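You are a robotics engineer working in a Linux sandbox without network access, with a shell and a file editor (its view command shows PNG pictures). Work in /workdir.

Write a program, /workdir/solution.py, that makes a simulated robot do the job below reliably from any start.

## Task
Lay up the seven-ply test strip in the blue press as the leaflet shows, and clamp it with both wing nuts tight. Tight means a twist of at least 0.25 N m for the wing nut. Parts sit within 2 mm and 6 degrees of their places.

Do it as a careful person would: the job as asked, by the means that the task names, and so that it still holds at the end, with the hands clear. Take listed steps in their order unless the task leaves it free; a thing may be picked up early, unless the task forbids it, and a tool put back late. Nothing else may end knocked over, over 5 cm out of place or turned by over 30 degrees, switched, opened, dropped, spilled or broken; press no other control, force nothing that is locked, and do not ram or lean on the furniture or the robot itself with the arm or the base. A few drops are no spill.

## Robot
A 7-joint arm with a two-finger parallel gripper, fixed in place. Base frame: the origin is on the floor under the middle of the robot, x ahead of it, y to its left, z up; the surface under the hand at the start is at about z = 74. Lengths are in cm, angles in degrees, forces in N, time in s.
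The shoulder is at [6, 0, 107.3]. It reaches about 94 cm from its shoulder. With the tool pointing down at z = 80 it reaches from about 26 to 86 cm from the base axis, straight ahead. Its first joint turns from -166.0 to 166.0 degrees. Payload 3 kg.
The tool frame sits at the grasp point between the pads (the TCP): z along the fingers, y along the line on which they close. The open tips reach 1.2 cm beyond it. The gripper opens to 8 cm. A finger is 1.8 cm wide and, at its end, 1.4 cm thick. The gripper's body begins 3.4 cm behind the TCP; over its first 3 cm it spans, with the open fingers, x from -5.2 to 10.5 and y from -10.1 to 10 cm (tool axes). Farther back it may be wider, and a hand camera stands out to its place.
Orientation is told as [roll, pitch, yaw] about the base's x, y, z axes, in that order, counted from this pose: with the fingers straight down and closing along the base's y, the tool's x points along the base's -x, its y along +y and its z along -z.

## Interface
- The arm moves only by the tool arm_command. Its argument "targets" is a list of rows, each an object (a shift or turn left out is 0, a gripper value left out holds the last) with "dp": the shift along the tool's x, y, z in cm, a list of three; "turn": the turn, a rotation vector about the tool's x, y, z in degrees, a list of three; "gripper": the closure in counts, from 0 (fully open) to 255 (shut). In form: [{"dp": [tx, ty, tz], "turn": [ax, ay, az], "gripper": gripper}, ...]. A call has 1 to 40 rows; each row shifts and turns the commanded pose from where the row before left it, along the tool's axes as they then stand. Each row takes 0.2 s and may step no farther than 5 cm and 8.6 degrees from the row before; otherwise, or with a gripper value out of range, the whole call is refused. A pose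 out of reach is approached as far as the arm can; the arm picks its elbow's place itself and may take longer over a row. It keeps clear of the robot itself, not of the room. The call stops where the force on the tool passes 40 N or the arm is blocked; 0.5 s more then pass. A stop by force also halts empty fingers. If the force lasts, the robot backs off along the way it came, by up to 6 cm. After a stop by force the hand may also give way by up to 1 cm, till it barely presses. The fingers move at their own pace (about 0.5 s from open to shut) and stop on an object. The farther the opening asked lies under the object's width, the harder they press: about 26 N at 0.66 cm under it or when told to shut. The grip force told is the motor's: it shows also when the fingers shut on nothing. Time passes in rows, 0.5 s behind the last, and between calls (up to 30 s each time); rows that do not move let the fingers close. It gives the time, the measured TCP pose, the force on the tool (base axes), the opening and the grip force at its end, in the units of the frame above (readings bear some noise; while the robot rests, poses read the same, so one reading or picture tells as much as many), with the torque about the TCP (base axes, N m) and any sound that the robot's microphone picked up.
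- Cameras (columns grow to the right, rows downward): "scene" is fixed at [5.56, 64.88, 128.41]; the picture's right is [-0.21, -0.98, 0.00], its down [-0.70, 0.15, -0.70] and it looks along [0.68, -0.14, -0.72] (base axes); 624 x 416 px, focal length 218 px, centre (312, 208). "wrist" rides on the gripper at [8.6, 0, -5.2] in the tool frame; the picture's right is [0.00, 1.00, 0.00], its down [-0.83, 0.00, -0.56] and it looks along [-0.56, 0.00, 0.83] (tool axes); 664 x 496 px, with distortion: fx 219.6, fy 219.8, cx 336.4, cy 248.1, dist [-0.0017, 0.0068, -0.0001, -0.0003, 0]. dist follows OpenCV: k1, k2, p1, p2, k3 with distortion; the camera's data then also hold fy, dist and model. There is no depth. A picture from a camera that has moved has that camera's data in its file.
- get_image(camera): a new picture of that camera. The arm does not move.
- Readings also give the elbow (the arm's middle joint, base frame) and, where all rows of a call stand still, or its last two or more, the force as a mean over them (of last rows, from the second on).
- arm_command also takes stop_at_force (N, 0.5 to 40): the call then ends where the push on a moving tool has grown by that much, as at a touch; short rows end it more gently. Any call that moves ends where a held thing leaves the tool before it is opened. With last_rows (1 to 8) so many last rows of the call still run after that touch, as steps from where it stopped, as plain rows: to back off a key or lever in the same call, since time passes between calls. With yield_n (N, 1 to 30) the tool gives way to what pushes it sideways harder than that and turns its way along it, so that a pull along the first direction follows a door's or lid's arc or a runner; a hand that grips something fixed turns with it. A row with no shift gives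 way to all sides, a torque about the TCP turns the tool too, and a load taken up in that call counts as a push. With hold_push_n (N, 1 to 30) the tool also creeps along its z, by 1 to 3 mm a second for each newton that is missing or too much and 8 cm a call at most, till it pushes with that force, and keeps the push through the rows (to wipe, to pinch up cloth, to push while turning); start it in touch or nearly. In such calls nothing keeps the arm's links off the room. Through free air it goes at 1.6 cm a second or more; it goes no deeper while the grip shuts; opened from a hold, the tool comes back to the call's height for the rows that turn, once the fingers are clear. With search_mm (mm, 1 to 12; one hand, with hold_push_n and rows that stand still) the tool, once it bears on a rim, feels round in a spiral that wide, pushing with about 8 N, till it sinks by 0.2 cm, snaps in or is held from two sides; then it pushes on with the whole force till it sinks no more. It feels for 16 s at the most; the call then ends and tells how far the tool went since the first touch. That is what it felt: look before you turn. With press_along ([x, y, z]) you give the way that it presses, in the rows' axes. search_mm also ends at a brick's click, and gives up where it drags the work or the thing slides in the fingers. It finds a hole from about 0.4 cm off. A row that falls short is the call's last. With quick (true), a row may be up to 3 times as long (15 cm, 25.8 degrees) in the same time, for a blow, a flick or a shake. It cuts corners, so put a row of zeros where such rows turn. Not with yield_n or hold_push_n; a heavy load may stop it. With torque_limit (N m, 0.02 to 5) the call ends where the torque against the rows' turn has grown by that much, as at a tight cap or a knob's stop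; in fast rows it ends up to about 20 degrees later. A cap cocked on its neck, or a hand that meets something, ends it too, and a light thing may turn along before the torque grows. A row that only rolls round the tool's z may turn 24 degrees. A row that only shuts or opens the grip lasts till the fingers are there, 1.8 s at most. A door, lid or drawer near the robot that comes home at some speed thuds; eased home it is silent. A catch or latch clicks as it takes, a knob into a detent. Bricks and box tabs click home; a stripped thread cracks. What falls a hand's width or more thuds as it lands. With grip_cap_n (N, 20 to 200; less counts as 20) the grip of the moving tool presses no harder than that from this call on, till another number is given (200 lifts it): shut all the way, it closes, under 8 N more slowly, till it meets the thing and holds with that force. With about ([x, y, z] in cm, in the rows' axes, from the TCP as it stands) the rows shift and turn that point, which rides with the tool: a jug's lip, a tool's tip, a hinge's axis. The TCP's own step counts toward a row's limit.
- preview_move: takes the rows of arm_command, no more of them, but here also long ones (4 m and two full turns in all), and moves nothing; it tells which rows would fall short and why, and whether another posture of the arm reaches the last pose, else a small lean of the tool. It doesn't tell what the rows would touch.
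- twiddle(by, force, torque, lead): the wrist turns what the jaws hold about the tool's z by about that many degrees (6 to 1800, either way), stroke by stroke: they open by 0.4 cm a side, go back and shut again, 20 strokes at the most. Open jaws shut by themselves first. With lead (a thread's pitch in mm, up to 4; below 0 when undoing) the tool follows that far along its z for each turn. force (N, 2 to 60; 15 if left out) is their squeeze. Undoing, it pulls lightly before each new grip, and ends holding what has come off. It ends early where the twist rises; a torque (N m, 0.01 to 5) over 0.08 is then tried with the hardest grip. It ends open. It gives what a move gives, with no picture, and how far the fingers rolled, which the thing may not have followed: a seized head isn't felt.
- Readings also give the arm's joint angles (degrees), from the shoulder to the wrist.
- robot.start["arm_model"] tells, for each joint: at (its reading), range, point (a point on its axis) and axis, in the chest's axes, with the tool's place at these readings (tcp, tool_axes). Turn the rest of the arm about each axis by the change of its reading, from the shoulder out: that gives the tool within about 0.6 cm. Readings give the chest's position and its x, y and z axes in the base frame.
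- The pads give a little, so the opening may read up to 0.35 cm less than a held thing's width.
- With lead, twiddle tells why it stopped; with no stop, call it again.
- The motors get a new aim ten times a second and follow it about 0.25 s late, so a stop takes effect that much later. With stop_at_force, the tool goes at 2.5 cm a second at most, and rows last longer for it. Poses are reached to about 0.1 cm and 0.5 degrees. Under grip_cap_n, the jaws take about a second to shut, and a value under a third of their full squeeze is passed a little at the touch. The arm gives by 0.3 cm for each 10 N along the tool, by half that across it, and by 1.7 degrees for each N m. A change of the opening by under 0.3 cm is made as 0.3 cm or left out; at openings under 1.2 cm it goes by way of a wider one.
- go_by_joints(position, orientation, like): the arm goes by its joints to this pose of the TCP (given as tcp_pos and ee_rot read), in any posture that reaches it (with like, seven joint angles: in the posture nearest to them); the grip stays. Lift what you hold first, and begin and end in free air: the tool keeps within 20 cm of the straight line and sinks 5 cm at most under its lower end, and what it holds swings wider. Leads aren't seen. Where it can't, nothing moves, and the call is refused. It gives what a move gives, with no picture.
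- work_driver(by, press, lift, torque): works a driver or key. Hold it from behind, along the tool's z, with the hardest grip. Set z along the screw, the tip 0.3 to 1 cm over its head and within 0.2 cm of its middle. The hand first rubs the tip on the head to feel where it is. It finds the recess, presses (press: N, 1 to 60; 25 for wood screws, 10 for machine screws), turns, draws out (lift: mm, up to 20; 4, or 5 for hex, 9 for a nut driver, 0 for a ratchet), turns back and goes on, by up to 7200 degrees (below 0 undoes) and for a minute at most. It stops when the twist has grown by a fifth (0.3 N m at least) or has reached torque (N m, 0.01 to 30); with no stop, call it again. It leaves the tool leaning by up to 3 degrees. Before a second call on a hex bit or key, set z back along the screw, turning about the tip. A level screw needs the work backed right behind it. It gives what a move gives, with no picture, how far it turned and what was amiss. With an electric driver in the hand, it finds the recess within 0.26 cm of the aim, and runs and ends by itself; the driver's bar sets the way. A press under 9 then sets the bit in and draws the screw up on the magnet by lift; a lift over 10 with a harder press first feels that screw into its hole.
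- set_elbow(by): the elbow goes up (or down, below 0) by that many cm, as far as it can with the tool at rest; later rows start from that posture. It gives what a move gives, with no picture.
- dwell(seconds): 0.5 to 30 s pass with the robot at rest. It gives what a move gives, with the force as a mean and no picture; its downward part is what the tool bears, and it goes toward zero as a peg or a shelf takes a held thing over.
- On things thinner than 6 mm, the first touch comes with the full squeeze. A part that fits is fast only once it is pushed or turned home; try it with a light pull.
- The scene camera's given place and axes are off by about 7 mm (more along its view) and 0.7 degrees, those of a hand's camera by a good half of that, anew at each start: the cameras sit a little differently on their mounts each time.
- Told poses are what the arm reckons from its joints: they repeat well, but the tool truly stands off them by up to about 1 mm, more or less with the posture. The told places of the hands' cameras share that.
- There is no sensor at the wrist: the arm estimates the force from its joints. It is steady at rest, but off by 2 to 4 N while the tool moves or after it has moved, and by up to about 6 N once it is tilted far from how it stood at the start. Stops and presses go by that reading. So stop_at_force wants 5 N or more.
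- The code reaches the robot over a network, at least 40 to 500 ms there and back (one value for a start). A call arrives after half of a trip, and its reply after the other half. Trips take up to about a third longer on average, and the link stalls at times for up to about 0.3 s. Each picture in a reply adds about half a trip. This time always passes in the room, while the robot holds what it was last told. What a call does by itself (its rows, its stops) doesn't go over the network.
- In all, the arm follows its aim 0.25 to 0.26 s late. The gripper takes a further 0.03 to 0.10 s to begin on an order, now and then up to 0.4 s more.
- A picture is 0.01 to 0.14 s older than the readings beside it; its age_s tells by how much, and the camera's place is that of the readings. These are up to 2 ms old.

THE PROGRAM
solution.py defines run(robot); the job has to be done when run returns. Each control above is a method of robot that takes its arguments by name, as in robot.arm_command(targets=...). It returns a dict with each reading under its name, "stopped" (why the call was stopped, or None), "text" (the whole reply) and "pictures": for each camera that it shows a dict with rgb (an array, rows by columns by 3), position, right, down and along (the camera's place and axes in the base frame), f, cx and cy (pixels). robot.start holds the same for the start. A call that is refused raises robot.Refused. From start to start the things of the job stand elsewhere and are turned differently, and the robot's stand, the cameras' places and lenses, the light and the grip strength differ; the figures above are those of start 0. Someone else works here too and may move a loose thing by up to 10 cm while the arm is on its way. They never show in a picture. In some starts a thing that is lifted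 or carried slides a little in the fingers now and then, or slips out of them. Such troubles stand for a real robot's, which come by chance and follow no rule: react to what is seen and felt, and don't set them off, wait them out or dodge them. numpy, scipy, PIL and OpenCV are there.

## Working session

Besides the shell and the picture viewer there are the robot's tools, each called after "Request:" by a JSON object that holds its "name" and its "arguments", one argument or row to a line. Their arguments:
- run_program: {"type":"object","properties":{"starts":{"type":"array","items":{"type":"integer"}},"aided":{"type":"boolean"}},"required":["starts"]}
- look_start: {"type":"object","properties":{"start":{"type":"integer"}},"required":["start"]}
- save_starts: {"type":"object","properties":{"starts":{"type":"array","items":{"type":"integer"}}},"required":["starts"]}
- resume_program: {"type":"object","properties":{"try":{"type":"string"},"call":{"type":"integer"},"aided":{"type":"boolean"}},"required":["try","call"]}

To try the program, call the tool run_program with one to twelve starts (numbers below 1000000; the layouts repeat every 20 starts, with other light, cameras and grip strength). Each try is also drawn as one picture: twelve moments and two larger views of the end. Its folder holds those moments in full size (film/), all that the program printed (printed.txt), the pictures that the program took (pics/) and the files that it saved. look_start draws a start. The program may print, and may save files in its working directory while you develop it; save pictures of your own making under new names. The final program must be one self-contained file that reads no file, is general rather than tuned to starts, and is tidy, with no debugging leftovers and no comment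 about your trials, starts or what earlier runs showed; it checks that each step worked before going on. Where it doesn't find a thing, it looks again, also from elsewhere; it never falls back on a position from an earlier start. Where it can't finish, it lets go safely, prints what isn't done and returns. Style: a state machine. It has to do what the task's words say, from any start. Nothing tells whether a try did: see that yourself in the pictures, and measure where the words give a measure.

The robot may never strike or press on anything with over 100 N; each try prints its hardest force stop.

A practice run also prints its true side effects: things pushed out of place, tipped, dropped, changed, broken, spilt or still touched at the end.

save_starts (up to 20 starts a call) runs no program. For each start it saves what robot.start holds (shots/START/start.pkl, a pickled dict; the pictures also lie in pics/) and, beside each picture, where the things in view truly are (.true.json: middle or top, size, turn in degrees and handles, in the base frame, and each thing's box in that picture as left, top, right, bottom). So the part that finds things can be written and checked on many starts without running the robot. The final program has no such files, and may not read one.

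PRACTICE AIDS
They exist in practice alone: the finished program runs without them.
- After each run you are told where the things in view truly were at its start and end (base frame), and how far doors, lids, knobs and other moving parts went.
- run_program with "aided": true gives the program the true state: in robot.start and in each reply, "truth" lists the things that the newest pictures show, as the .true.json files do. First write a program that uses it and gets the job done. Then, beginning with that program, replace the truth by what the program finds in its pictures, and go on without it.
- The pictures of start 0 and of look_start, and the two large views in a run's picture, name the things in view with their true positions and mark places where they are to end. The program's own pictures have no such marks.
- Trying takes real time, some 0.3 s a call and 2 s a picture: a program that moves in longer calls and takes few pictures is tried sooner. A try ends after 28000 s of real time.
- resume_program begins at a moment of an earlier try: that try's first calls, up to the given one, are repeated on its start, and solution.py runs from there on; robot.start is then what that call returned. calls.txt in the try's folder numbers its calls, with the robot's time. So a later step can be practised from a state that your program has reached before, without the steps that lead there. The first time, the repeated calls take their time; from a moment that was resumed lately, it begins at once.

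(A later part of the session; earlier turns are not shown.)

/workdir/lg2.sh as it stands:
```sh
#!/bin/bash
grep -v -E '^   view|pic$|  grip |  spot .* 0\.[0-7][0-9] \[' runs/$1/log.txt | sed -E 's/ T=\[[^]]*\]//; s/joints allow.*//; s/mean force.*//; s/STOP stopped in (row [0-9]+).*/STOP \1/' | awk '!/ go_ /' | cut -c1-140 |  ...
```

```bash
cd /workdir && grep -n -E 'passed its limit|40 N' runs/071_start529/log.txt | cut -c1-220; n=$(grep -n -m1 -E 'passed its limit' runs/071_start529/log.txt | cut -d: -f1); sed -n "$((n-9)),$((n+5))p" runs/071_start529/log.txt | grep -v '   view' | sed -E 's/joints allow.*//; s/STOP stopped in (row [0-9]+)(.{0,40}).*/STOP \1\2/' | cut -c1-170; echo -----; ./lg2.sh 071_start475 1 5000 | grep -B16 -A8 -m1 'TROUBLE' | cut -c1-125
```

```text
791:   #395 arm t=741 p=[47.48, 35.3, 80.25] r=[-0.1, 16.1, -44.9] F=[-1.5, 1.2, -1.8] T=[-0.16, -0.13, -0.01] w=5.17 g=36 STOP stopped in row 6: the force on the tool passed its limit at 40 N (the readings are from afte
794:   #396 arm t=742 p=[47.49, 35.3, 80.26] r=[0.0, 16.1, -44.9] F=[-1.5, 1.1, 0.7] T=[-0.16, -0.1, 0.0] w=6.27 g=0  mean force: [-1.59, 1.11, 0.2] | joints allow a turn about the tool's z of: [70.0, -320.0] | stops so 
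795:   #397 arm t=744 p=[47.48, 35.28, 87.58] r=[-0.1, 16.1, -45.0] F=[-0.3, 1.1, -0.5] T=[-0.05, -0.01, -0.04] w=6.27 g=0  joints allow a turn about the tool's z of: [60.0, -330.0] | stops so far: 1, the hardest at 40 N
797:   #398 go_ t=745 p=[45.51, 37.27, 87.6] r=[0.1, 0.2, -44.6] F=[-1.0, 1.0, 0.5] T=[0.1, -0.08, -0.11] w=6.27 g=0  stops so far: 1, the hardest at 40 N
798:   #399 arm t=746 p=[45.52, 37.26, 87.59] r=[0.1, 0.2, -44.6] F=[-0.9, 0.8, 0.5] T=[0.11, -0.06, -0.12] w=0.00 g=28  mean force: [-0.85, 0.81, 0.46] | joints allow a turn about the tool's z of: [70.0, -330.0] | stops
799:   #400 arm t=748 p=[45.53, 37.27, 82.12] r=[0.1, 0.2, -44.6] F=[-1.2, 1.7, 0.0] T=[-0.18, 0.0, -0.1] w=0.00 g=28  joints allow a turn about the tool's z of: [70.0, -340.0] | stops so far: 1, the hardest at 40 N
800:   #401 arm t=749 p=[45.52, 37.27, 81.01] r=[0.1, 0.2, -44.6] F=[-1.2, 2.1, -0.2] T=[-0.17, -0.07, -0.03] w=0.00 g=28  joints allow a turn about the tool's z of: [70.0, -340.0] | stops so far: 1, the hardest at 40 N
801:   #402 arm t=753 p=[45.5, 37.26, 80.27] r=[0.0, 0.2, -44.6] F=[-1.5, 1.7, 1.1] T=[-0.24, -0.16, -0.12] w=0.00 g=28 STOP stopped in row 19: the force on the tool changed by as much as was asked; the commanded pose no
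803:   #403 arm t=754 p=[45.45, 37.21, 87.52] r=[0.0, 0.2, -44.6] F=[-0.6, 1.4, 0.3] T=[-0.11, -0.05, -0.04] w=0.00 g=28  joints allow a turn about the tool's z of: [70.0, -330.0] | stops so far: 1, the hardest at 40 N
807:   #404 arm t=756 p=[45.47, 37.22, 87.54] r=[0.1, 0.2, -44.6] F=[-0.5, 1.5, 0.6] T=[-0.12, -0.04, -0.02] w=8.02 g=0  mean force: [-0.42, 1.47, 0.66] | joints allow a turn about the tool's z of: [70.0, -330.0] | stops
808:   #405 go_ t=757 p=[43.69, 52.61, 86.51] r=[-0.1, -0.2, -25.6] F=[-1.9, 1.8, 0.7] T=[-0.09, -0.25, -0.01] w=8.02 g=0  stops so far: 1, the hardest at 40 N
811:   #407 go_ t=760 p=[43.73, 52.55, 86.54] r=[0.1, 0.0, 54.4] F=[-0.9, 1.8, 0.4] T=[-0.2, 0.01, -0.08] w=8.02 g=0  stops so far: 1, the hardest at 40 N
814:   #409 go_ t=763 p=[43.76, 52.57, 86.5] r=[0.2, 0.1, 134.5] F=[-0.7, 1.1, -0.7] T=[-0.12, 0.12, -0.04] w=8.02 g=0  stops so far: 1, the hardest at 40 N
821:   #411 go_ t=771 p=[42.12, 51.9, 87.55] r=[0.0, 0.2, -122.5] F=[-0.9, 0.9, -0.6] T=[-0.11, -0.07, 0.03] w=8.02 g=0  stops so far: 1, the hardest at 40 N
822:   #412 arm t=772 p=[42.13, 51.89, 87.55] r=[0.0, 0.2, -122.5] F=[-0.8, 0.9, -0.6] T=[-0.11, -0.04, 0.02] w=3.00 g=0  mean force: [-0.82, 0.92, -0.63] | joints allow a turn about the tool's z of: [330.0, -60.0] | sto
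826:   #414 arm t=774 p=[42.16, 51.93, 78.8] r=[0.0, -0.2, -122.4] F=[-1.4, 1.2, 0.9] T=[-0.09, -0.13, -0.02] w=3.00 g=0  joints allow a turn about the tool's z of: [340.0, -60.0] | stops so far: 1, the hardest at 40 N
831:   #416 arm t=777 p=[42.11, 51.88, 75.46] r=[0.0, -0.2, -122.4] F=[-0.9, 1.2, 1.1] T=[-0.16, -0.05, -0.09] w=3.00 g=0  joints allow a turn about the tool's z of: [340.0, -60.0] | stops so far: 1, the hardest at 40 N
832:   #417 arm t=778 p=[42.11, 51.89, 75.46] r=[0.4, -0.5, -122.4] F=[-1.2, 1.3, 1.5] T=[-0.21, -0.09, -0.08] w=1.48 g=36  mean force: [-1.12, 1.29, 1.45] | joints allow a turn about the tool's z of: [340.0, -60.0] | st
833:   #418 arm t=780 p=[42.13, 51.84, 87.53] r=[0.4, -0.5, -122.5] F=[-1.0, 1.6, -0.8] T=[-0.13, 0.05, -0.03] w=1.48 g=36  joints allow a turn about the tool's z of: [330.0, -60.0] | stops so far: 1, the hardest at 40 N
838:   #420 go_ t=786 p=[53.46, 12.7, 87.59] r=[1.3, -0.7, 22.3] F=[-1.6, 0.6, 0.0] T=[-0.11, -0.04, -0.11] w=1.48 g=36  stops so far: 1, the hardest at 40 N
843:   #422 arm t=788 p=[53.49, 12.69, 77.45] r=[1.2, -1.0, 21.9] F=[-0.9, 1.4, 0.5] T=[-0.07, 0.04, -0.01] w=1.48 g=36  joints allow a turn about the tool's z of: [170.0, -250.0] | stops so far: 1, the hardest at 40 N
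844:   #423 arm t=791 p=[53.52, 12.71, 75.32] r=[1.3, -0.9, 21.9] F=[-1.9, 1.3, 4.7] T=[-0.17, -0.11, -0.06] w=1.48 g=36  joints allow a turn about the tool's z of: [170.0, -250.0] | stops so far: 1, the hardest at 40 N
845:   #424 arm t=792 p=[53.5, 12.71, 75.33] r=[1.2, -1.0, 21.9] F=[-1.8, 1.7, 0.4] T=[-0.18, -0.17, -0.08] w=2.58 g=0  mean force: [-1.83, 1.65, 0.67] | joints allow a turn about the tool's z of: [170.0, -250.0] | stops
846:   #425 arm t=794 p=[53.43, 12.66, 87.58] r=[1.2, -1.0, 21.9] F=[-1.1, 1.1, -0.5] T=[-0.04, 0.0, -0.16] w=2.58 g=0  joints allow a turn about the tool's z of: [130.0, -240.0] | stops so far: 1, the hardest at 40 N
850:   #426 go_ t=797 p=[36.43, 23.35, 87.59] r=[-0.2, 0.1, 122.5] F=[-1.7, 0.9, 0.0] T=[-0.05, -0.05, -0.12] w=2.58 g=0  stops so far: 1, the hardest at 40 N
851:   #427 arm t=798 p=[36.44, 23.35, 87.59] r=[-0.2, 0.1, 122.4] F=[-1.5, 1.1, -0.1] T=[-0.07, -0.03, -0.12] w=5.40 g=0  mean force: [-1.49, 1.1, -0.1] | joints allow a turn about the tool's z of: [200.0, -120.0] | sto
855:   #429 arm t=800 p=[36.39, 23.44, 79.77] r=[0.0, 0.1, 122.4] F=[-1.6, 1.2, -0.4] T=[-0.12, -0.19, -0.09] w=5.40 g=0  joints allow a turn about the tool's z of: [250.0, -170.0] | stops so far: 1, the hardest at 40 N
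860:   #431 arm t=802 p=[36.4, 23.46, 76.33] r=[0.0, 0.1, 122.4] F=[-1.1, 1.5, 0.2] T=[-0.06, 0.06, 0.06] w=5.40 g=0  joints allow a turn about the tool's z of: [250.0, -170.0] | stops so far: 1, the hardest at 40 N
861:   #432 arm t=804 p=[36.38, 23.45, 76.33] r=[0.1, 0.0, 122.4] F=[-2.0, 0.7, 0.8] T=[-0.18, -0.17, 0.07] w=3.99 g=36  mean force: [-1.33, 1.11, 0.4] | joints allow a turn about the tool's z of: [250.0, -170.0] | stops
862:   #433 arm t=806 p=[36.37, 23.48, 91.6] r=[0.1, 0.3, 122.3] F=[-0.8, 1.1, -2.9] T=[-0.32, -0.16, -0.17] w=3.99 g=37  joints allow a turn about the tool's z of: [210.0, -130.0] | stops so far: 1, the hardest at 40 N
867:   #435 go_ t=808 p=[48.81, 34.03, 91.56] r=[-0.2, -0.2, 134.9] F=[-1.0, 0.1, -2.8] T=[-0.15, -0.26, -0.02] w=3.99 g=36  stops so far: 1, the hardest at 40 N
872:   #437 arm t=810 p=[48.76, 34.05, 86.22] r=[0.2, -0.1, 135.4] F=[-1.9, 1.5, -2.3] T=[-0.26, -0.3, -0.08] w=3.99 g=36  joints allow a turn about the tool's z of: [250.0, -150.0] | stops so far: 1, the hardest at 40 N
873:   #438 arm t=811 p=[48.83, 34.02, 86.17] r=[0.0, -0.1, 135.4] F=[-1.2, 0.8, -3.0] T=[-0.24, -0.16, -0.03] w=3.99 g=36  joints allow a turn about the tool's z of: [250.0, -150.0] | stops so far: 1, the hardest at 40 
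874:   #439 arm t=812 p=[48.84, 34.03, 86.19] r=[0.2, -0.3, 135.0] F=[-1.4, 1.0, -3.7] T=[-0.27, -0.16, -0.11] w=3.99 g=36  joints allow a turn about the tool's z of: [250.0, -150.0] | stops so far: 1, the hardest at 40 
875:   #440 arm t=813 p=[48.78, 33.98, 86.13] r=[0.1, -0.1, 135.3] F=[-1.3, 1.7, -2.9] T=[-0.23, -0.14, 0.0] w=3.99 g=36  joints allow a turn about the tool's z of: [250.0, -150.0] | stops so far: 1, the hardest at 40 N
876:   #441 arm t=816 p=[48.79, 33.97, 81.39] r=[0.1, -0.1, 135.4] F=[-1.2, 0.8, -3.6] T=[-0.08, -0.21, 0.02] w=3.99 g=36  joints allow a turn about the tool's z of: [250.0, -150.0] | stops so far: 1, the hardest at 40 N
877:   #442 arm t=816 p=[48.8, 33.97, 81.43] r=[0.0, -0.1, 135.4] F=[-1.1, 0.9, -3.5] T=[-0.09, -0.22, 0.04] w=3.99 g=35  mean force: [-1.07, 0.92, -3.48] | joints allow a turn about the tool's z of: [250.0, -150.0] | st
880:   #443 arm t=818 p=[48.81, 33.97, 81.44] r=[0.0, -0.1, 135.4] F=[-1.0, 1.0, -0.6] T=[-0.05, -0.13, 0.01] w=5.09 g=0  mean force: [-1.04, 0.95, -1.22] | joints allow a turn about the tool's z of: [250.0, -150.0] | st
881:   #444 arm t=819 p=[48.78, 34.01, 87.63] r=[0.0, -0.1, 135.4] F=[-0.7, 0.9, -0.4] T=[-0.01, 0.02, -0.12] w=5.09 g=0  joints allow a turn about the tool's z of: [250.0, -150.0] | stops so far: 1, the hardest at 40 N
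890:   #446 go_ t=824 p=[20.51, 72.04, 87.57] r=[0.0, 0.1, 39.8] F=[0.5, 0.6, 0.3] T=[-0.06, 0.09, -0.06] w=5.09 g=0  stops so far: 1, the hardest at 40 N
891:   #447 arm t=825 p=[20.52, 72.03, 87.57] r=[0.0, 0.1, 39.9] F=[0.2, 0.5, 0.4] T=[-0.04, 0.08, -0.07] w=4.18 g=0  mean force: [0.2, 0.52, 0.39] | joints allow a turn about the tool's z of: [90.0, -270.0] | stops so f
895:   #449 arm t=826 p=[20.62, 72.05, 79.69] r=[0.0, 0.2, 39.9] F=[-2.0, 2.0, 0.8] T=[-0.28, -0.07, 0.04] w=4.18 g=0  joints allow a turn about the tool's z of: [90.0, -270.0] | stops so far: 1, the hardest at 40 N
900:   #451 arm t=829 p=[20.59, 72.01, 76.31] r=[0.0, 0.1, 39.9] F=[-0.8, 1.8, -0.2] T=[-0.21, -0.07, -0.04] w=4.18 g=0  joints allow a turn about the tool's z of: [90.0, -270.0] | stops so far: 1, the hardest at 40 N
901:   #452 arm t=830 p=[20.59, 72.01, 76.3] r=[0.0, 0.1, 39.9] F=[-0.8, 1.8, -0.1] T=[-0.21, -0.04, -0.07] w=2.66 g=36  mean force: [-0.86, 1.76, -0.1] | joints allow a turn about the tool's z of: [90.0, -270.0] | stops
902:   #453 arm t=832 p=[20.6, 71.95, 87.62] r=[0.0, 0.1, 39.9] F=[-0.5, 1.0, -0.8] T=[-0.01, 0.03, -0.14] w=2.66 g=36  joints allow a turn about the tool's z of: [90.0, -270.0] | stops so far: 1, the hardest at 40 N
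904:   #454 go_ t=834 p=[35.71, 46.97, 87.65] r=[-0.2, 0.2, 25.4] F=[-1.2, 2.0, 0.3] T=[-0.26, -0.01, -0.11] w=2.66 g=36  stops so far: 1, the hardest at 40 N
909:   #456 arm t=835 p=[35.73, 46.97, 84.67] r=[-0.2, -0.3, 24.9] F=[-1.4, 0.9, -0.8] T=[-0.16, 0.02, -0.04] w=2.66 g=36  joints allow a turn about the tool's z of: [120.0, -280.0] | stops so far: 1, the hardest at 40 N
910:   #457 arm t=837 p=[35.72, 46.97, 83.42] r=[-0.2, -0.3, 24.9] F=[-1.4, 0.9, -0.6] T=[-0.09, -0.04, 0.06] w=2.66 g=36  joints allow a turn about the tool's z of: [120.0, -280.0] | stops so far: 1, the hardest at 40 N
911:   #458 arm t=838 p=[35.71, 46.96, 83.44] r=[-0.2, -0.3, 24.9] F=[-1.5, 0.9, -0.6] T=[-0.08, -0.05, 0.06] w=2.66 g=36  mean force: [-1.42, 0.91, -0.59] | joints allow a turn about the tool's z of: [120.0, -280.0] | s
914:   #459 arm t=838 p=[35.72, 46.97, 83.44] r=[-0.2, -0.3, 25.4] F=[-1.3, 1.1, -0.5] T=[-0.11, -0.02, 0.06] w=3.76 g=0  mean force: [-1.32, 1.12, -0.49] | joints allow a turn about the tool's z of: [120.0, -280.0] | st
915:   #460 arm t=840 p=[35.7, 46.96, 87.61] r=[-0.2, -0.3, 25.4] F=[-0.7, 0.9, -0.3] T=[-0.04, -0.01, -0.19] w=3.76 g=0  joints allow a turn about the tool's z of: [120.0, -280.0] | stops so far: 1, the hardest at 40 N
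924:   #462 go_ t=844 p=[16.32, 76.08, 87.65] r=[0.2, 0.0, 59.9] F=[-0.6, 1.1, -0.4] T=[-0.1, 0.0, -0.03] w=3.76 g=0  stops so far: 1, the hardest at 40 N
925:   #463 arm t=844 p=[16.34, 76.07, 87.64] r=[0.3, 0.0, 59.9] F=[-0.7, 1.1, -0.3] T=[-0.1, -0.04, -0.04] w=4.14 g=0  mean force: [-0.69, 1.13, -0.32] | joints allow a turn about the tool's z of: [110.0, -250.0] | stop
929:   #465 arm t=846 p=[16.45, 76.12, 79.73] r=[0.3, 0.0, 59.9] F=[-0.7, 1.6, 0.2] T=[-0.11, -0.01, -0.06] w=4.14 g=0  joints allow a turn about the tool's z of: [110.0, -250.0] | stops so far: 1, the hardest at 40 N
934:   #467 arm t=848 p=[16.43, 76.08, 76.16] r=[0.3, 0.1, 59.9] F=[-0.9, 1.3, -0.8] T=[-0.14, -0.04, -0.02] w=4.14 g=0  joints allow a turn about the tool's z of: [110.0, -250.0] | stops so far: 1, the hardest at 40 N
935:   #468 arm t=850 p=[16.43, 76.08, 76.15] r=[0.3, 0.1, 59.9] F=[-0.9, 1.3, -0.6] T=[-0.14, -0.04, -0.01] w=2.58 g=36  mean force: [-0.87, 1.29, -0.61] | joints allow a turn about the tool's z of: [110.0, -250.0] | st
936:   #469 arm t=852 p=[16.51, 76.08, 87.56] r=[0.2, 0.1, 59.9] F=[-0.8, 1.5, -0.7] T=[-0.13, -0.13, -0.09] w=2.58 g=36  joints allow a turn about the tool's z of: [110.0, -250.0] | stops so far: 1, the hardest at 40 N
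938:   #470 go_ t=855 p=[55.25, 27.51, 87.58] r=[0.3, 0.0, 15.1] F=[0.2, 1.6, -0.8] T=[-0.14, 0.11, -0.09] w=2.58 g=36  stops so far: 1, the hardest at 40 N
943:   #472 arm t=856 p=[55.28, 27.51, 84.52] r=[0.3, 0.4, 15.1] F=[-0.4, 0.7, -0.4] T=[-0.11, -0.03, 0.0] w=2.58 g=36  joints allow a turn about the tool's z of: [140.0, -260.0] | stops so far: 1, the hardest at 40 N
944:   #473 arm t=857 p=[55.28, 27.54, 83.39] r=[0.3, 0.5, 15.1] F=[-1.4, 1.1, -0.3] T=[-0.15, -0.11, 0.01] w=2.58 g=36  joints allow a turn about the tool's z of: [140.0, -260.0] | stops so far: 1, the hardest at 40 N
945:   #474 arm t=858 p=[55.28, 27.54, 83.41] r=[0.3, 0.5, 15.1] F=[-1.4, 1.1, -0.2] T=[-0.17, -0.1, 0.0] w=2.58 g=36  mean force: [-1.39, 1.08, -0.27] | joints allow a turn about the tool's z of: [140.0, -260.0] | stops
948:   #475 arm t=859 p=[55.28, 27.54, 83.41] r=[0.3, 0.5, 15.1] F=[-1.4, 1.1, -0.1] T=[-0.18, -0.1, 0.0] w=3.69 g=0  mean force: [-1.38, 1.09, -0.14] | joints allow a turn about the tool's z of: [140.0, -260.0] | stops 
949:   #476 arm t=860 p=[55.27, 27.5, 87.6] r=[0.3, 0.4, 15.1] F=[-0.9, 1.3, -0.6] T=[-0.12, -0.11, -0.2] w=3.69 g=0  joints allow a turn about the tool's z of: [140.0, -260.0] | stops so far: 1, the hardest at 40 N
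957:   #478 arm t=861 p=[55.28, 27.51, 87.59] r=[0.3, 0.5, 15.1] F=[-0.9, 1.3, -0.5] T=[-0.11, -0.11, -0.2] w=7.98 g=0  mean force: [-0.86, 1.38, -0.52] | joints allow a turn about the tool's z of: [140.0, -260.0] | stop
958:   #479 go_ t=864 p=[51.69, 13.01, 86.48] r=[0.2, 0.1, -64.0] F=[-0.8, 2.1, -0.3] T=[-0.19, -0.05, -0.1] w=7.98 g=0  stops so far: 1, the hardest at 40 N
961:   #481 go_ t=867 p=[51.73, 12.98, 86.47] r=[-0.1, 0.0, 15.9] F=[-0.8, 1.2, -0.1] T=[-0.16, -0.15, -0.18] w=7.98 g=0  stops so far: 1, the hardest at 40 N
964:   #483 go_ t=870 p=[51.77, 12.97, 86.49] r=[0.2, 0.0, 96.0] F=[-2.2, 1.3, -0.7] T=[-0.15, -0.18, -0.11] w=7.98 g=0  stops so far: 1, the hardest at 40 N
971:   #485 go_ t=899 p=[51.83, 13.53, 87.59] r=[0.1, 0.0, 68.7] F=[-1.0, 1.8, 0.4] T=[-0.13, -0.07, -0.13] w=7.98 g=0  stops so far: 1, the hardest at 40 N
972:   #486 arm t=900 p=[51.82, 13.56, 87.6] r=[0.1, 0.0, 68.8] F=[-1.0, 1.7, 0.5] T=[-0.16, -0.06, -0.12] w=6.88 g=0  mean force: [-0.99, 1.68, 0.52] | joints allow a turn about the tool's z of: [170.0, -160.0] | stops 
976:   #488 arm t=901 p=[51.8, 13.56, 78.85] r=[0.1, 0.0, 68.8] F=[-1.4, 0.5, 0.2] T=[-0.06, -0.06, -0.06] w=6.88 g=0  joints allow a turn about the tool's z of: [220.0, -200.0] | stops so far: 1, the hardest at 40 N
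981:   #490 arm t=904 p=[51.76, 13.55, 75.37] r=[-0.3, 0.1, 69.1] F=[-0.3, 1.6, 0.1] T=[-0.12, 0.07, 0.01] w=6.88 g=0  joints allow a turn about the tool's z of: [220.0, -200.0] | stops so far: 1, the hardest at 40 N
982:   #491 arm t=905 p=[51.75, 13.55, 75.35] r=[-0.3, 0.1, 69.1] F=[-0.3, 1.6, 0.1] T=[-0.1, 0.1, 0.01] w=5.28 g=36  mean force: [-0.31, 1.67, 0.11] | joints allow a turn about the tool's z of: [220.0, -200.0] | stops s
983:   #492 arm t=907 p=[51.77, 13.52, 87.55] r=[-0.2, 0.1, 69.1] F=[-1.8, 0.6, -0.9] T=[-0.09, -0.12, -0.11] w=5.28 g=36  joints allow a turn about the tool's z of: [170.0, -160.0] | stops so far: 1, the hardest at 40 N
< truncated lines 74-301 >
...a turn about the tool's z of: [330.0, -80.0] | stops so far: 1, the hardest at 40 N
1407:   #760 arm t=1504 p=[35.72, 46.95, 84.53] r=[0.1, -0.2, 86.3] F=[-0.2, 0.9, -0.1] T=[-0.1, 0.01, -0.08] w=3.23 g=1  joints allow a turn about the tool's z of: [190.0, -220.0] | stops so far: 1, the hardest at 40 N
1409:   #761 arm t=1505 p=[35.7, 46.96, 87.61] r=[0.1, -0.1, 98.2] F=[-0.8, 2.0, 0.0] T=[-0.23, 0.01, -0.14] w=3.23 g=0  joints allow a turn about the tool's z of: [200.0, -170.0] | stops so far: 1, the hardest at 40 N
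1411:   #762 go_ t=1508 p=[46.56, 38.38, 87.6] r=[0.5, -0.1, 148.1] F=[-0.5, 1.8, -0.9] T=[-0.24, -0.05, -0.06] w=3.23 g=0  stops so far: 1, the hardest at 40 N
1412:   #763 go_ t=1510 p=[55.29, 27.51, 87.66] r=[0.1, 0.1, -161.8] F=[-0.7, 1.0, 0.3] T=[-0.23, -0.04, -0.12] w=3.23 g=0  stops so far: 1, the hardest at 40 N
1413:   #764 arm t=1512 p=[55.28, 27.57, 84.62] r=[0.1, 0.1, -161.9] F=[-0.9, 2.2, 1.2] T=[-0.26, -0.04, -0.08] w=3.23 g=0  joints allow a turn about the tool's z of: [330.0, -80.0] | stops so far: 1, the hardest at 40 N
1414:   #765 arm t=1521 p=[55.29, 27.5, 84.53] r=[0.0, -0.1, 55.3] F=[-0.7, 1.7, -0.3] T=[-0.14, 0.02, -0.03] w=3.23 g=1  joints allow a turn about the tool's z of: [180.0, -220.0] | stops so far: 1, the hardest at 40 N
1416:   #766 arm t=1522 p=[55.26, 27.52, 87.69] r=[0.0, -0.1, 66.9] F=[-1.5, 1.9, -1.2] T=[-0.21, -0.09, -0.18] w=3.23 g=0  joints allow a turn about the tool's z of: [190.0, -210.0] | stops so far: 1, the hardest at 40 
1418:   #767 go_ t=1524 p=[46.52, 38.37, 87.66] r=[0.3, 0.3, 93.1] F=[-0.5, 1.0, -0.6] T=[-0.11, 0.0, 0.04] w=3.23 g=0  stops so far: 1, the hardest at 40 N
1419:   #768 go_ t=1526 p=[35.81, 46.91, 87.58] r=[-0.1, -0.2, 119.4] F=[-0.5, 1.2, -0.5] T=[-0.24, -0.12, -0.12] w=3.23 g=0  stops so far: 1, the hardest at 40 N
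1420:   #769 arm t=1528 p=[35.72, 46.97, 84.56] r=[-0.1, -0.2, 119.4] F=[-0.8, 0.8, -0.5] T=[-0.14, -0.17, -0.09] w=3.23 g=0  joints allow a turn about the tool's z of: [220.0, -190.0] | stops so far: 1, the hardest at 4
1421:   #770 arm t=1537 p=[35.69, 46.96, 84.5] r=[-0.2, 0.1, -23.7] F=[-1.2, 0.7, -0.4] T=[-0.05, -0.12, -0.14] w=3.27 g=1  joints allow a turn about the tool's z of: [80.0, -330.0] | stops so far: 1, the hardest at 40 N
1423:   #771 arm t=1538 p=[35.72, 46.97, 87.59] r=[-0.2, 0.0, -11.7] F=[-1.3, 1.6, -0.4] T=[-0.18, -0.06, -0.08] w=3.23 g=0  joints allow a turn about the tool's z of: [90.0, -320.0] | stops so far: 1, the hardest at 40 
1425:   #772 go_ t=1541 p=[46.61, 38.35, 87.61] r=[0.0, 0.8, 38.3] F=[-1.4, 1.6, -0.5] T=[-0.28, -0.03, -0.19] w=3.23 g=0  stops so far: 1, the hardest at 40 N
1426:   #773 go_ t=1543 p=[55.31, 27.58, 87.67] r=[0.0, -0.2, 88.2] F=[-1.5, 1.2, -1.4] T=[-0.23, -0.05, -0.15] w=3.23 g=0  stops so far: 1, the hardest at 40 N
1427:   #774 arm t=1545 p=[55.31, 27.57, 84.51] r=[0.0, -0.2, 88.1] F=[-1.6, 1.6, -1.9] T=[-0.11, -0.22, 0.01] w=3.23 g=0  joints allow a turn about the tool's z of: [220.0, -190.0] | stops so far: 1, the hardest at 40 N
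1428:   #775 arm t=1554 p=[55.31, 27.52, 84.48] r=[-0.1, 0.0, -54.7] F=[-1.6, 2.1, -0.2] T=[-0.38, -0.14, 0.08] w=3.27 g=1  joints allow a turn about the tool's z of: [70.0, -330.0] | stops so far: 1, the hardest at 40 N
1430:   #776 arm t=1555 p=[55.29, 27.52, 87.58] r=[-0.1, -0.1, -42.7] F=[-1.4, 1.1, -1.8] T=[-0.14, -0.07, -0.15] w=3.23 g=0  joints allow a turn about the tool's z of: [80.0, -320.0] | stops so far: 1, the hardest at 40
1432:   #777 go_ t=1558 p=[46.55, 38.3, 87.58] r=[0.5, 0.6, 73.2] F=[-0.9, 1.8, -0.4] T=[-0.18, -0.14, 0.0] w=3.23 g=0  stops so far: 1, the hardest at 40 N
1433:   #778 go_ t=1561 p=[35.72, 46.97, 87.63] r=[0.0, -0.1, -170.6] F=[-0.4, 1.6, 0.3] T=[-0.21, -0.08, -0.14] w=3.23 g=0  stops so far: 1, the hardest at 40 N
1434:   #779 arm t=1563 p=[35.73, 46.98, 84.53] r=[-0.1, -0.2, -170.7] F=[-1.0, 1.9, 0.2] T=[-0.26, -0.06, -0.11] w=3.23 g=0  joints allow a turn about the tool's z of: [290.0, -120.0] | stops so far: 1, the hardest at 4
1435:   #780 arm t=1572 p=[35.68, 46.97, 84.43] r=[0.0, 0.1, 46.1] F=[-0.5, 0.5, -0.8] T=[-0.07, -0.08, -0.09] w=3.27 g=1  joints allow a turn about the tool's z of: [150.0, -260.0] | stops so far: 1, the hardest at 40 N
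1437:   #781 arm t=1573 p=[35.72, 46.97, 87.6] r=[-0.1, 0.2, 58.4] F=[-1.5, 1.0, 0.8] T=[-0.06, -0.07, -0.15] w=3.23 g=0  joints allow a turn about the tool's z of: [160.0, -250.0] | stops so far: 1, the hardest at 40 N
1439:   #782 go_ t=1576 p=[46.55, 38.42, 87.58] r=[0.6, 0.4, 108.4] F=[-1.6, 1.3, -1.1] T=[-0.21, -0.12, -0.17] w=3.23 g=0  stops so far: 1, the hardest at 40 N
1440:   #783 go_ t=1578 p=[55.36, 27.56, 87.59] r=[0.2, -0.2, 158.3] F=[-1.9, 1.6, -0.1] T=[-0.25, -0.16, -0.12] w=3.23 g=0  stops so far: 1, the hardest at 40 N
1441:   #784 arm t=1580 p=[55.29, 27.55, 84.48] r=[0.2, -0.1, 158.2] F=[-1.3, 1.6, 0.4] T=[-0.26, -0.14, 0.01] w=3.23 g=0  joints allow a turn about the tool's z of: [290.0, -120.0] | stops so far: 1, the hardest at 40 N
1442:   #785 arm t=1592 p=[55.29, 27.51, 84.47] r=[0.1, 0.0, 16.3] F=[0.1, 1.6, -0.6] T=[-0.17, -0.03, 0.45] w=3.34 g=4  joints allow a turn about the tool's z of: [140.0, -260.0] | stops so far: 1, the hardest at 40 N
1444:   #786 arm t=1593 p=[55.26, 27.57, 87.56] r=[0.1, 0.0, 27.2] F=[-1.7, 2.2, -1.1] T=[-0.26, -0.13, -0.24] w=3.23 g=0  joints allow a turn about the tool's z of: [150.0, -250.0] | stops so far: 1, the hardest at 40 N
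1446:   #787 go_ t=1596 p=[46.53, 38.35, 87.61] r=[0.6, -0.1, 143.2] F=[-1.6, 0.6, -0.2] T=[-0.02, -0.19, -0.21] w=3.23 g=0  stops so far: 1, the hardest at 40 N
1447:   #788 go_ t=1599 p=[35.71, 47.0, 87.57] r=[0.1, 0.1, -100.9] F=[-0.9, 1.5, -0.5] T=[-0.12, -0.14, -0.08] w=3.23 g=0  stops so far: 1, the hardest at 40 N
1448:   #789 arm t=1601 p=[35.7, 46.98, 84.44] r=[0.1, 0.1, -101.0] F=[-0.3, 1.3, 0.1] T=[-0.25, -0.01, -0.13] w=3.23 g=0  joints allow a turn about the tool's z of: [360.0, -50.0] | stops so far: 1, the hardest at 40 N
1449:   #790 arm t=1606 p=[35.71, 47.01, 84.41] r=[-0.1, 0.0, -148.4] F=[-0.6, 1.3, -0.8] T=[-0.1, 0.0, 0.07] w=3.31 g=2 STOP stopped in row 15: the torque grew by the amount asked; the commanded pose is now the measured
1450:   #791 arm t=1607 p=[35.71, 47.02, 84.41] r=[0.0, 0.0, -150.2] F=[-0.1, 1.9, -0.8] T=[-0.19, -0.01, 0.49] w=3.31 g=3  joints allow a turn about the tool's z of: [310.0, -100.0] | stops so far: 1, the hardest at 40 
1452:   #792 arm t=1608 p=[35.72, 47.02, 84.41] r=[0.0, 0.0, -152.5] F=[-0.5, 2.2, -0.8] T=[-0.34, -0.06, 0.5] w=3.31 g=4  joints allow a turn about the tool's z of: [310.0, -100.0] | stops so far: 1, the hardest at 40 N
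1454:   #793 arm t=1608 p=[35.72, 47.02, 84.41] r=[0.0, 0.0, -155.1] F=[-1.1, 2.5, -1.2] T=[-0.15, -0.03, 0.48] w=3.31 g=3  joints allow a turn about the tool's z of: [300.0, -100.0] | stops so far: 1, the hardest at 40 
1456:   #794 arm t=1609 p=[35.72, 47.02, 84.41] r=[0.0, 0.0, -157.4] F=[-1.1, 1.7, -1.5] T=[-0.21, -0.03, 0.47] w=3.34 g=3  joints allow a turn about the tool's z of: [300.0, -100.0] | stops so far: 1, the hardest at 40 
1458:   #795 arm t=1610 p=[35.72, 47.02, 84.4] r=[0.0, -0.1, -160.0] F=[-1.6, 1.6, -1.3] T=[-0.21, -0.25, 0.55] w=3.34 g=4  joints allow a turn about the tool's z of: [300.0, -110.0] | stops so far: 1, the hardest at 40 
1460:   #796 arm t=1611 p=[35.72, 47.02, 84.4] r=[0.0, -0.1, -162.6] F=[-0.6, 1.4, -0.9] T=[-0.27, -0.16, 0.48] w=3.34 g=4  joints allow a turn about the tool's z of: [300.0, -110.0] | stops so far: 1, the hardest at 40 
1462:   #797 arm t=1612 p=[35.72, 47.02, 84.4] r=[0.0, -0.1, -165.1] F=[-1.2, 1.2, -0.9] T=[-0.27, -0.2, 0.49] w=3.34 g=4  joints allow a turn about the tool's z of: [290.0, -110.0] | stops so far: 1, the hardest at 40 N
1464:   #798 arm t=1612 p=[35.73, 47.02, 84.4] r=[0.0, -0.1, -167.5] F=[-2.1, 1.2, -0.2] T=[-0.18, -0.19, 0.54] w=3.34 g=3  joints allow a turn about the tool's z of: [290.0, -110.0] | stops so far: 1, the hardest at 40 
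1467:   #799 arm t=1614 p=[35.69, 47.03, 87.62] r=[0.0, 0.0, -156.7] F=[-1.3, 0.5, -0.9] T=[-0.15, -0.08, -0.08] w=3.23 g=0  joints allow a turn about the tool's z of: [300.0, -100.0] | stops so far: 1, the hardest at 40
1469:   #800 go_ t=1616 p=[55.31, 27.55, 87.65] r=[-0.3, -0.2, -130.6] F=[-2.1, 1.0, -1.0] T=[-0.2, -0.09, -0.15] w=3.23 g=0  stops so far: 1, the hardest at 40 N
1470:   #801 arm t=1618 p=[55.37, 27.54, 84.43] r=[-0.2, -0.2, -130.7] F=[-0.4, 1.8, 0.0] T=[-0.21, -0.04, -0.05] w=3.23 g=0  joints allow a turn about the tool's z of: [360.0, -50.0] | stops so far: 1, the hardest at 40
1471:   #802 arm t=1621 p=[55.31, 27.61, 84.41] r=[-0.2, 0.0, -164.3] F=[-2.4, 1.1, -1.6] T=[-0.08, -0.19, -0.09] w=3.23 g=0 STOP stopped in row 11: the torque grew by the amount asked; the commanded pose is now the meas
1472:   #803 arm t=1621 p=[55.33, 27.59, 84.43] r=[-0.2, 0.0, -166.4] F=[-2.3, 1.7, -0.9] T=[-0.13, -0.14, 0.1] w=3.31 g=3  joints allow a turn about the tool's z of: [320.0, -80.0] | stops so far: 1, the hardest at 40 N
1474:   #804 arm t=1622 p=[55.34, 27.59, 84.43] r=[-0.1, 0.1, -168.2] F=[-1.4, 1.9, -0.6] T=[-0.25, -0.03, 0.6] w=3.34 g=4  joints allow a turn about the tool's z of: [320.0, -80.0] | stops so far: 1, the hardest at 40 N
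1477:   #805 arm t=1624 p=[55.29, 27.59, 87.64] r=[-0.1, 0.0, -157.4] F=[-2.5, 1.2, -0.3] T=[-0.18, -0.29, -0.13] w=3.23 g=0  joints allow a turn about the tool's z of: [330.0, -40.0] | stops so far: 1, the hardest at 40
1479:   #806 go_ t=1626 p=[35.82, 46.88, 87.63] r=[-0.1, 0.1, -134.6] F=[-2.2, 1.5, -1.3] T=[-0.32, -0.11, -0.13] w=3.23 g=0  stops so far: 1, the hardest at 40 N
1480:   #807 arm t=1629 p=[35.66, 46.97, 84.39] r=[0.0, 0.1, -134.6] F=[-1.9, 1.7, -0.6] T=[-0.25, -0.22, -0.07] w=3.23 g=0  joints allow a turn about the tool's z of: [320.0, -80.0] | stops so far: 1, the hardest at 40 
1481:   #808 arm t=1632 p=[35.71, 46.95, 84.43] r=[-0.2, 0.0, -171.6] F=[-1.6, 1.3, -0.2] T=[-0.18, -0.15, 0.05] w=3.27 g=1 STOP stopped in row 12: the torque grew by the amount asked; the commanded pose is now the measu
1482:   #809 arm t=1633 p=[35.71, 46.96, 84.43] r=[-0.2, 0.0, -173.4] F=[-1.2, 1.2, -0.5] T=[-0.19, -0.21, 0.36] w=3.34 g=3  joints allow a turn about the tool's z of: [280.0, -120.0] | stops so far: 1, the hardest at 40
1484:   #810 arm t=1633 p=[35.71, 46.97, 84.43] r=[-0.2, 0.0, -175.9] F=[-1.0, 0.5, 0.1] T=[-0.14, -0.19, 0.46] w=3.34 g=4  joints allow a turn about the tool's z of: [280.0, -120.0] | stops so far: 1, the hardest at 40 
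1486:   #811 arm t=1634 p=[35.71, 46.97, 84.43] r=[-0.2, 0.0, -178.3] F=[-0.7, 1.5, 0.5] T=[-0.41, -0.01, 0.53] w=3.34 g=4  joints allow a turn about the tool's z of: [280.0, -120.0] | stops so far: 1, the hardest at 40 
1488:   #812 arm t=1635 p=[35.71, 46.97, 84.43] r=[-0.1, 0.0, 179.4] F=[-1.7, 1.7, -0.1] T=[-0.36, -0.1, 0.54] w=3.34 g=5  joints allow a turn about the tool's z of: [280.0, -130.0] | stops so far: 1, the hardest at 40 N
1491:   #813 arm t=1636 p=[35.67, 46.91, 87.58] r=[-0.1, 0.0, -170.1] F=[-2.4, 0.1, -1.6] T=[-0.06, -0.21, -0.12] w=3.23 g=0  joints allow a turn about the tool's z of: [290.0, -80.0] | stops so far: 1, the hardest at 40
1493:   #814 arm t=1638 p=[35.68, 46.92, 87.62] r=[-0.1, 0.0, -170.1] F=[-2.3, 0.5, -1.5] T=[-0.13, -0.22, -0.15] w=7.98 g=0  mean force: [-2.33, 0.48, -1.53] | joints allow a turn about the tool's z of: [290.0, -80.0] |
1494:   #815 arm t=1639 p=[35.78, 46.91, 95.61] r=[-0.1, 0.1, -170.1] F=[-1.3, 0.6, -0.8] T=[-0.09, -0.07, -0.09] w=7.98 g=0  joints allow a turn about the tool's z of: [260.0, -70.0] | stops so far: 1, the hardest at 40
   #390 arm t=735 p=[64.62, 31.68, 87.52] r=[-0.2, 15.8, -51.3] F=[-1.5, 1.0, -4.0] T=[-0.14, -0.11, -0.18] w=5.17 g=37  
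== carry [13 laid] after call 390 t=735 cpu=170
   #391 go_ t=737 p=[47.48, 35.31, 87.57] r=[-0.1, 16.1, -44.9] F=[-0.7, 1.3, -1.9] T=[-0.18, -0.1, 0.0] w=5.17 g=36  
   #392 pic
  in hand [-0.02 -0.08  0.06  0.01  0.01  0.13] 1.0 [(0, 0), (26, 1.0), (0, 0), (26, 1.0), (0, 0)]
== lay [13 laid] after call 392 t=737 cpu=170
   #393 arm t=738 p=[47.56, 35.26, 81.4] r=[0.0, 16.1, -44.9] F=[-1.3, 1.0, -1.3] T=[-0.21, -0.19, -0.04] w=5.17 g=36  
   #394 arm t=740 p=[47.52, 35.26, 81.35] r=[-0.1, 16.1, -44.9] F=[-2.3, 0.8, -1.5] T=[-0.22, -0.29, -0.04] w=5.17 g=36  
   #395 arm t=741 p=[47.48, 35.3, 80.25] r=[-0.1, 16.1, -44.9] F=[-1.5, 1.2, -1.8] T=[-0.16, -0.13, -0.01] w=5.17 g=36 STOP row 6: the force on the tool passed its limit
  let go [ 0.03 -0.01  3.52 -0.   -0.11 -0.01]
== release [13 laid] after call 395 t=741 cpu=170
   #396 arm t=742 p=[47.49, 35.3, 80.26] r=[0.0, 16.1, -44.9] F=[-1.5, 1.1, 0.7] T=[-0.16, -0.1, 0.0] w=6.27 g=0  mean force: [-1.59, 1.11, 0.2] | 
   #397 arm t=744 p=[47.48, 35.28, 87.58] r=[-0.1, 16.1, -45.0] F=[-0.3, 1.1, -0.5] T=[-0.05, -0.01, -0.04] w=6.27 g=0  
== inspect [13 laid] after call 397 t=744 cpu=170
-----
   #30 arm t=65 p=[41.28, 41.4, 77.0] r=[0.0, -0.1, 134.8] F=[0.7, -0.3, 0.5] w=0.00 g=22 STOP row 18
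  sound 0.0
   #31 arm t=67 p=[41.21, 41.39, 87.62] r=[0.0, -0.1, 134.8] F=[0.3, 0.3, -0.2] w=0.00 g=22  
== gauge [0 laid] after call 31 t=67 cpu=25
   #33 arm t=69 p=[38.81, 43.93, 82.06] r=[0.0, -0.1, 134.8] F=[0.1, 1.2, 1.1] w=0.00 g=22  
   #34 arm t=71 p=[38.84, 43.92, 78.45] r=[0.0, -0.1, 134.8] F=[-0.6, 1.1, 1.7] w=0.00 g=22  
   #35 arm t=72 p=[38.29, 43.36, 78.44] r=[-0.1, -0.1, 134.8] F=[-0.3, 0.4, 0.2] w=0.00 g=22  
   #36 arm t=76 p=[37.83, 42.98, 78.44] r=[0.0, -0.1, 134.8] F=[0.6, 1.3, -0.3] w=0.00 g=22 STOP row 16
   #37 arm t=77 p=[39.24, 44.34, 78.37] r=[0.1, -0.1, 135.3] F=[-0.1, 0.4, -0.2] w=0.00 g=22  
   #38 arm t=80 p=[39.72, 44.81, 78.38] r=[0.0, -0.1, 135.3] F=[-0.9, -0.5, 1.1] w=0.00 g=22 STOP row 16
   #39 arm t=81 p=[38.8, 43.91, 78.42] r=[-0.1, -0.1, 134.8] F=[0.2, 0.4, -0.1] w=0.00 g=22  
   #40 arm t=83 p=[38.74, 43.89, 87.52] r=[0.0, -0.1, 134.8] F=[0.3, -0.8, 0.9] w=0.00 g=22  
  gauge 1 0.009 1.315
   #42 arm t=85 p=[39.08, 39.26, 82.11] r=[0.0, -0.1, 134.8] F=[0.6, -0.4, 0.1] w=0.00 g=22  
   #43 arm t=88 p=[39.11, 39.27, 78.44] r=[0.0, -0.1, 134.8] F=[0.6, 0.2, 0.5] w=0.00 g=22  
   #44 arm t=88 p=[38.55, 39.79, 78.5] r=[0.0, 0.1, 134.7] F=[1.5, -1.2, -0.4] w=0.00 g=0 STOP row 1
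  TROUBLE the move was stopped: stopped in row 1: the force on the tool passed its limit at 40 N (the readings are from after
== recover [0 laid] after call 44 t=88 cpu=25
== survey [0 laid] after call 44 t=88 cpu=25
   #45 arm t=90 p=[38.53, 39.82, 78.5] r=[0.0, 0.1, 134.8] F=[0.8, -0.5, 0.0] w=8.00 g=0  
  spot press 0.84 0.89 [ 42.06  40.61  75.83  -0.07   0.05 134.97]
  leaflet guesses [(np.float32(0.93), [-2.0, -27.3]), (np.float32(0.93), [-1.7, -27.2]), (np.float32(0.86), [-1.3, -27.2])]
  spot face veneer 0.99 0.99 [ 61.16   8.31  76.04  -0.01  -0.   124.68]
  spot core veneer 0.90 0.95 [ 67.74  13.14  76.06   0.02  -0.04 126.18]
  spot crossband 1.00 1.00 [ 12.18  59.67  76.18  -0.    -0.   136.42]
```

```bash
cd /workdir && wc -l src/*.py && cat lg2.sh && ls runs | tail -12
```

```text
   159 src/a_head.py
   389 src/b_vision.py
   256 src/c_arm.py
   163 src/d_bench.py
   304 src/e_plan.py
   692 src/f_job.py
    71 src/z_debug.py
  2034 total
#!/bin/bash
grep -v -E '^   view|pic$|  grip |  spot .* 0\.[0-7][0-9] \[' runs/$1/log.txt | sed -E 's/ T=\[[^]]*\]//; s/joints allow.*//; s/mean force.*//; s/STOP stopped in (row [0-9]+).*/STOP \1/' | awk '!/ go_ /' | cut -c1-140 | awk '!(/spot/ && seen[substr($0,1,18) substr($0,28,14)]++)' | sed -n "${2:-1},${3:-45}p"
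069_start470
069_start471
070_start469
070_start489
071_start475
071_start476
071_start477
071_start482
071_start484
071_start487
071_start509
071_start529
```

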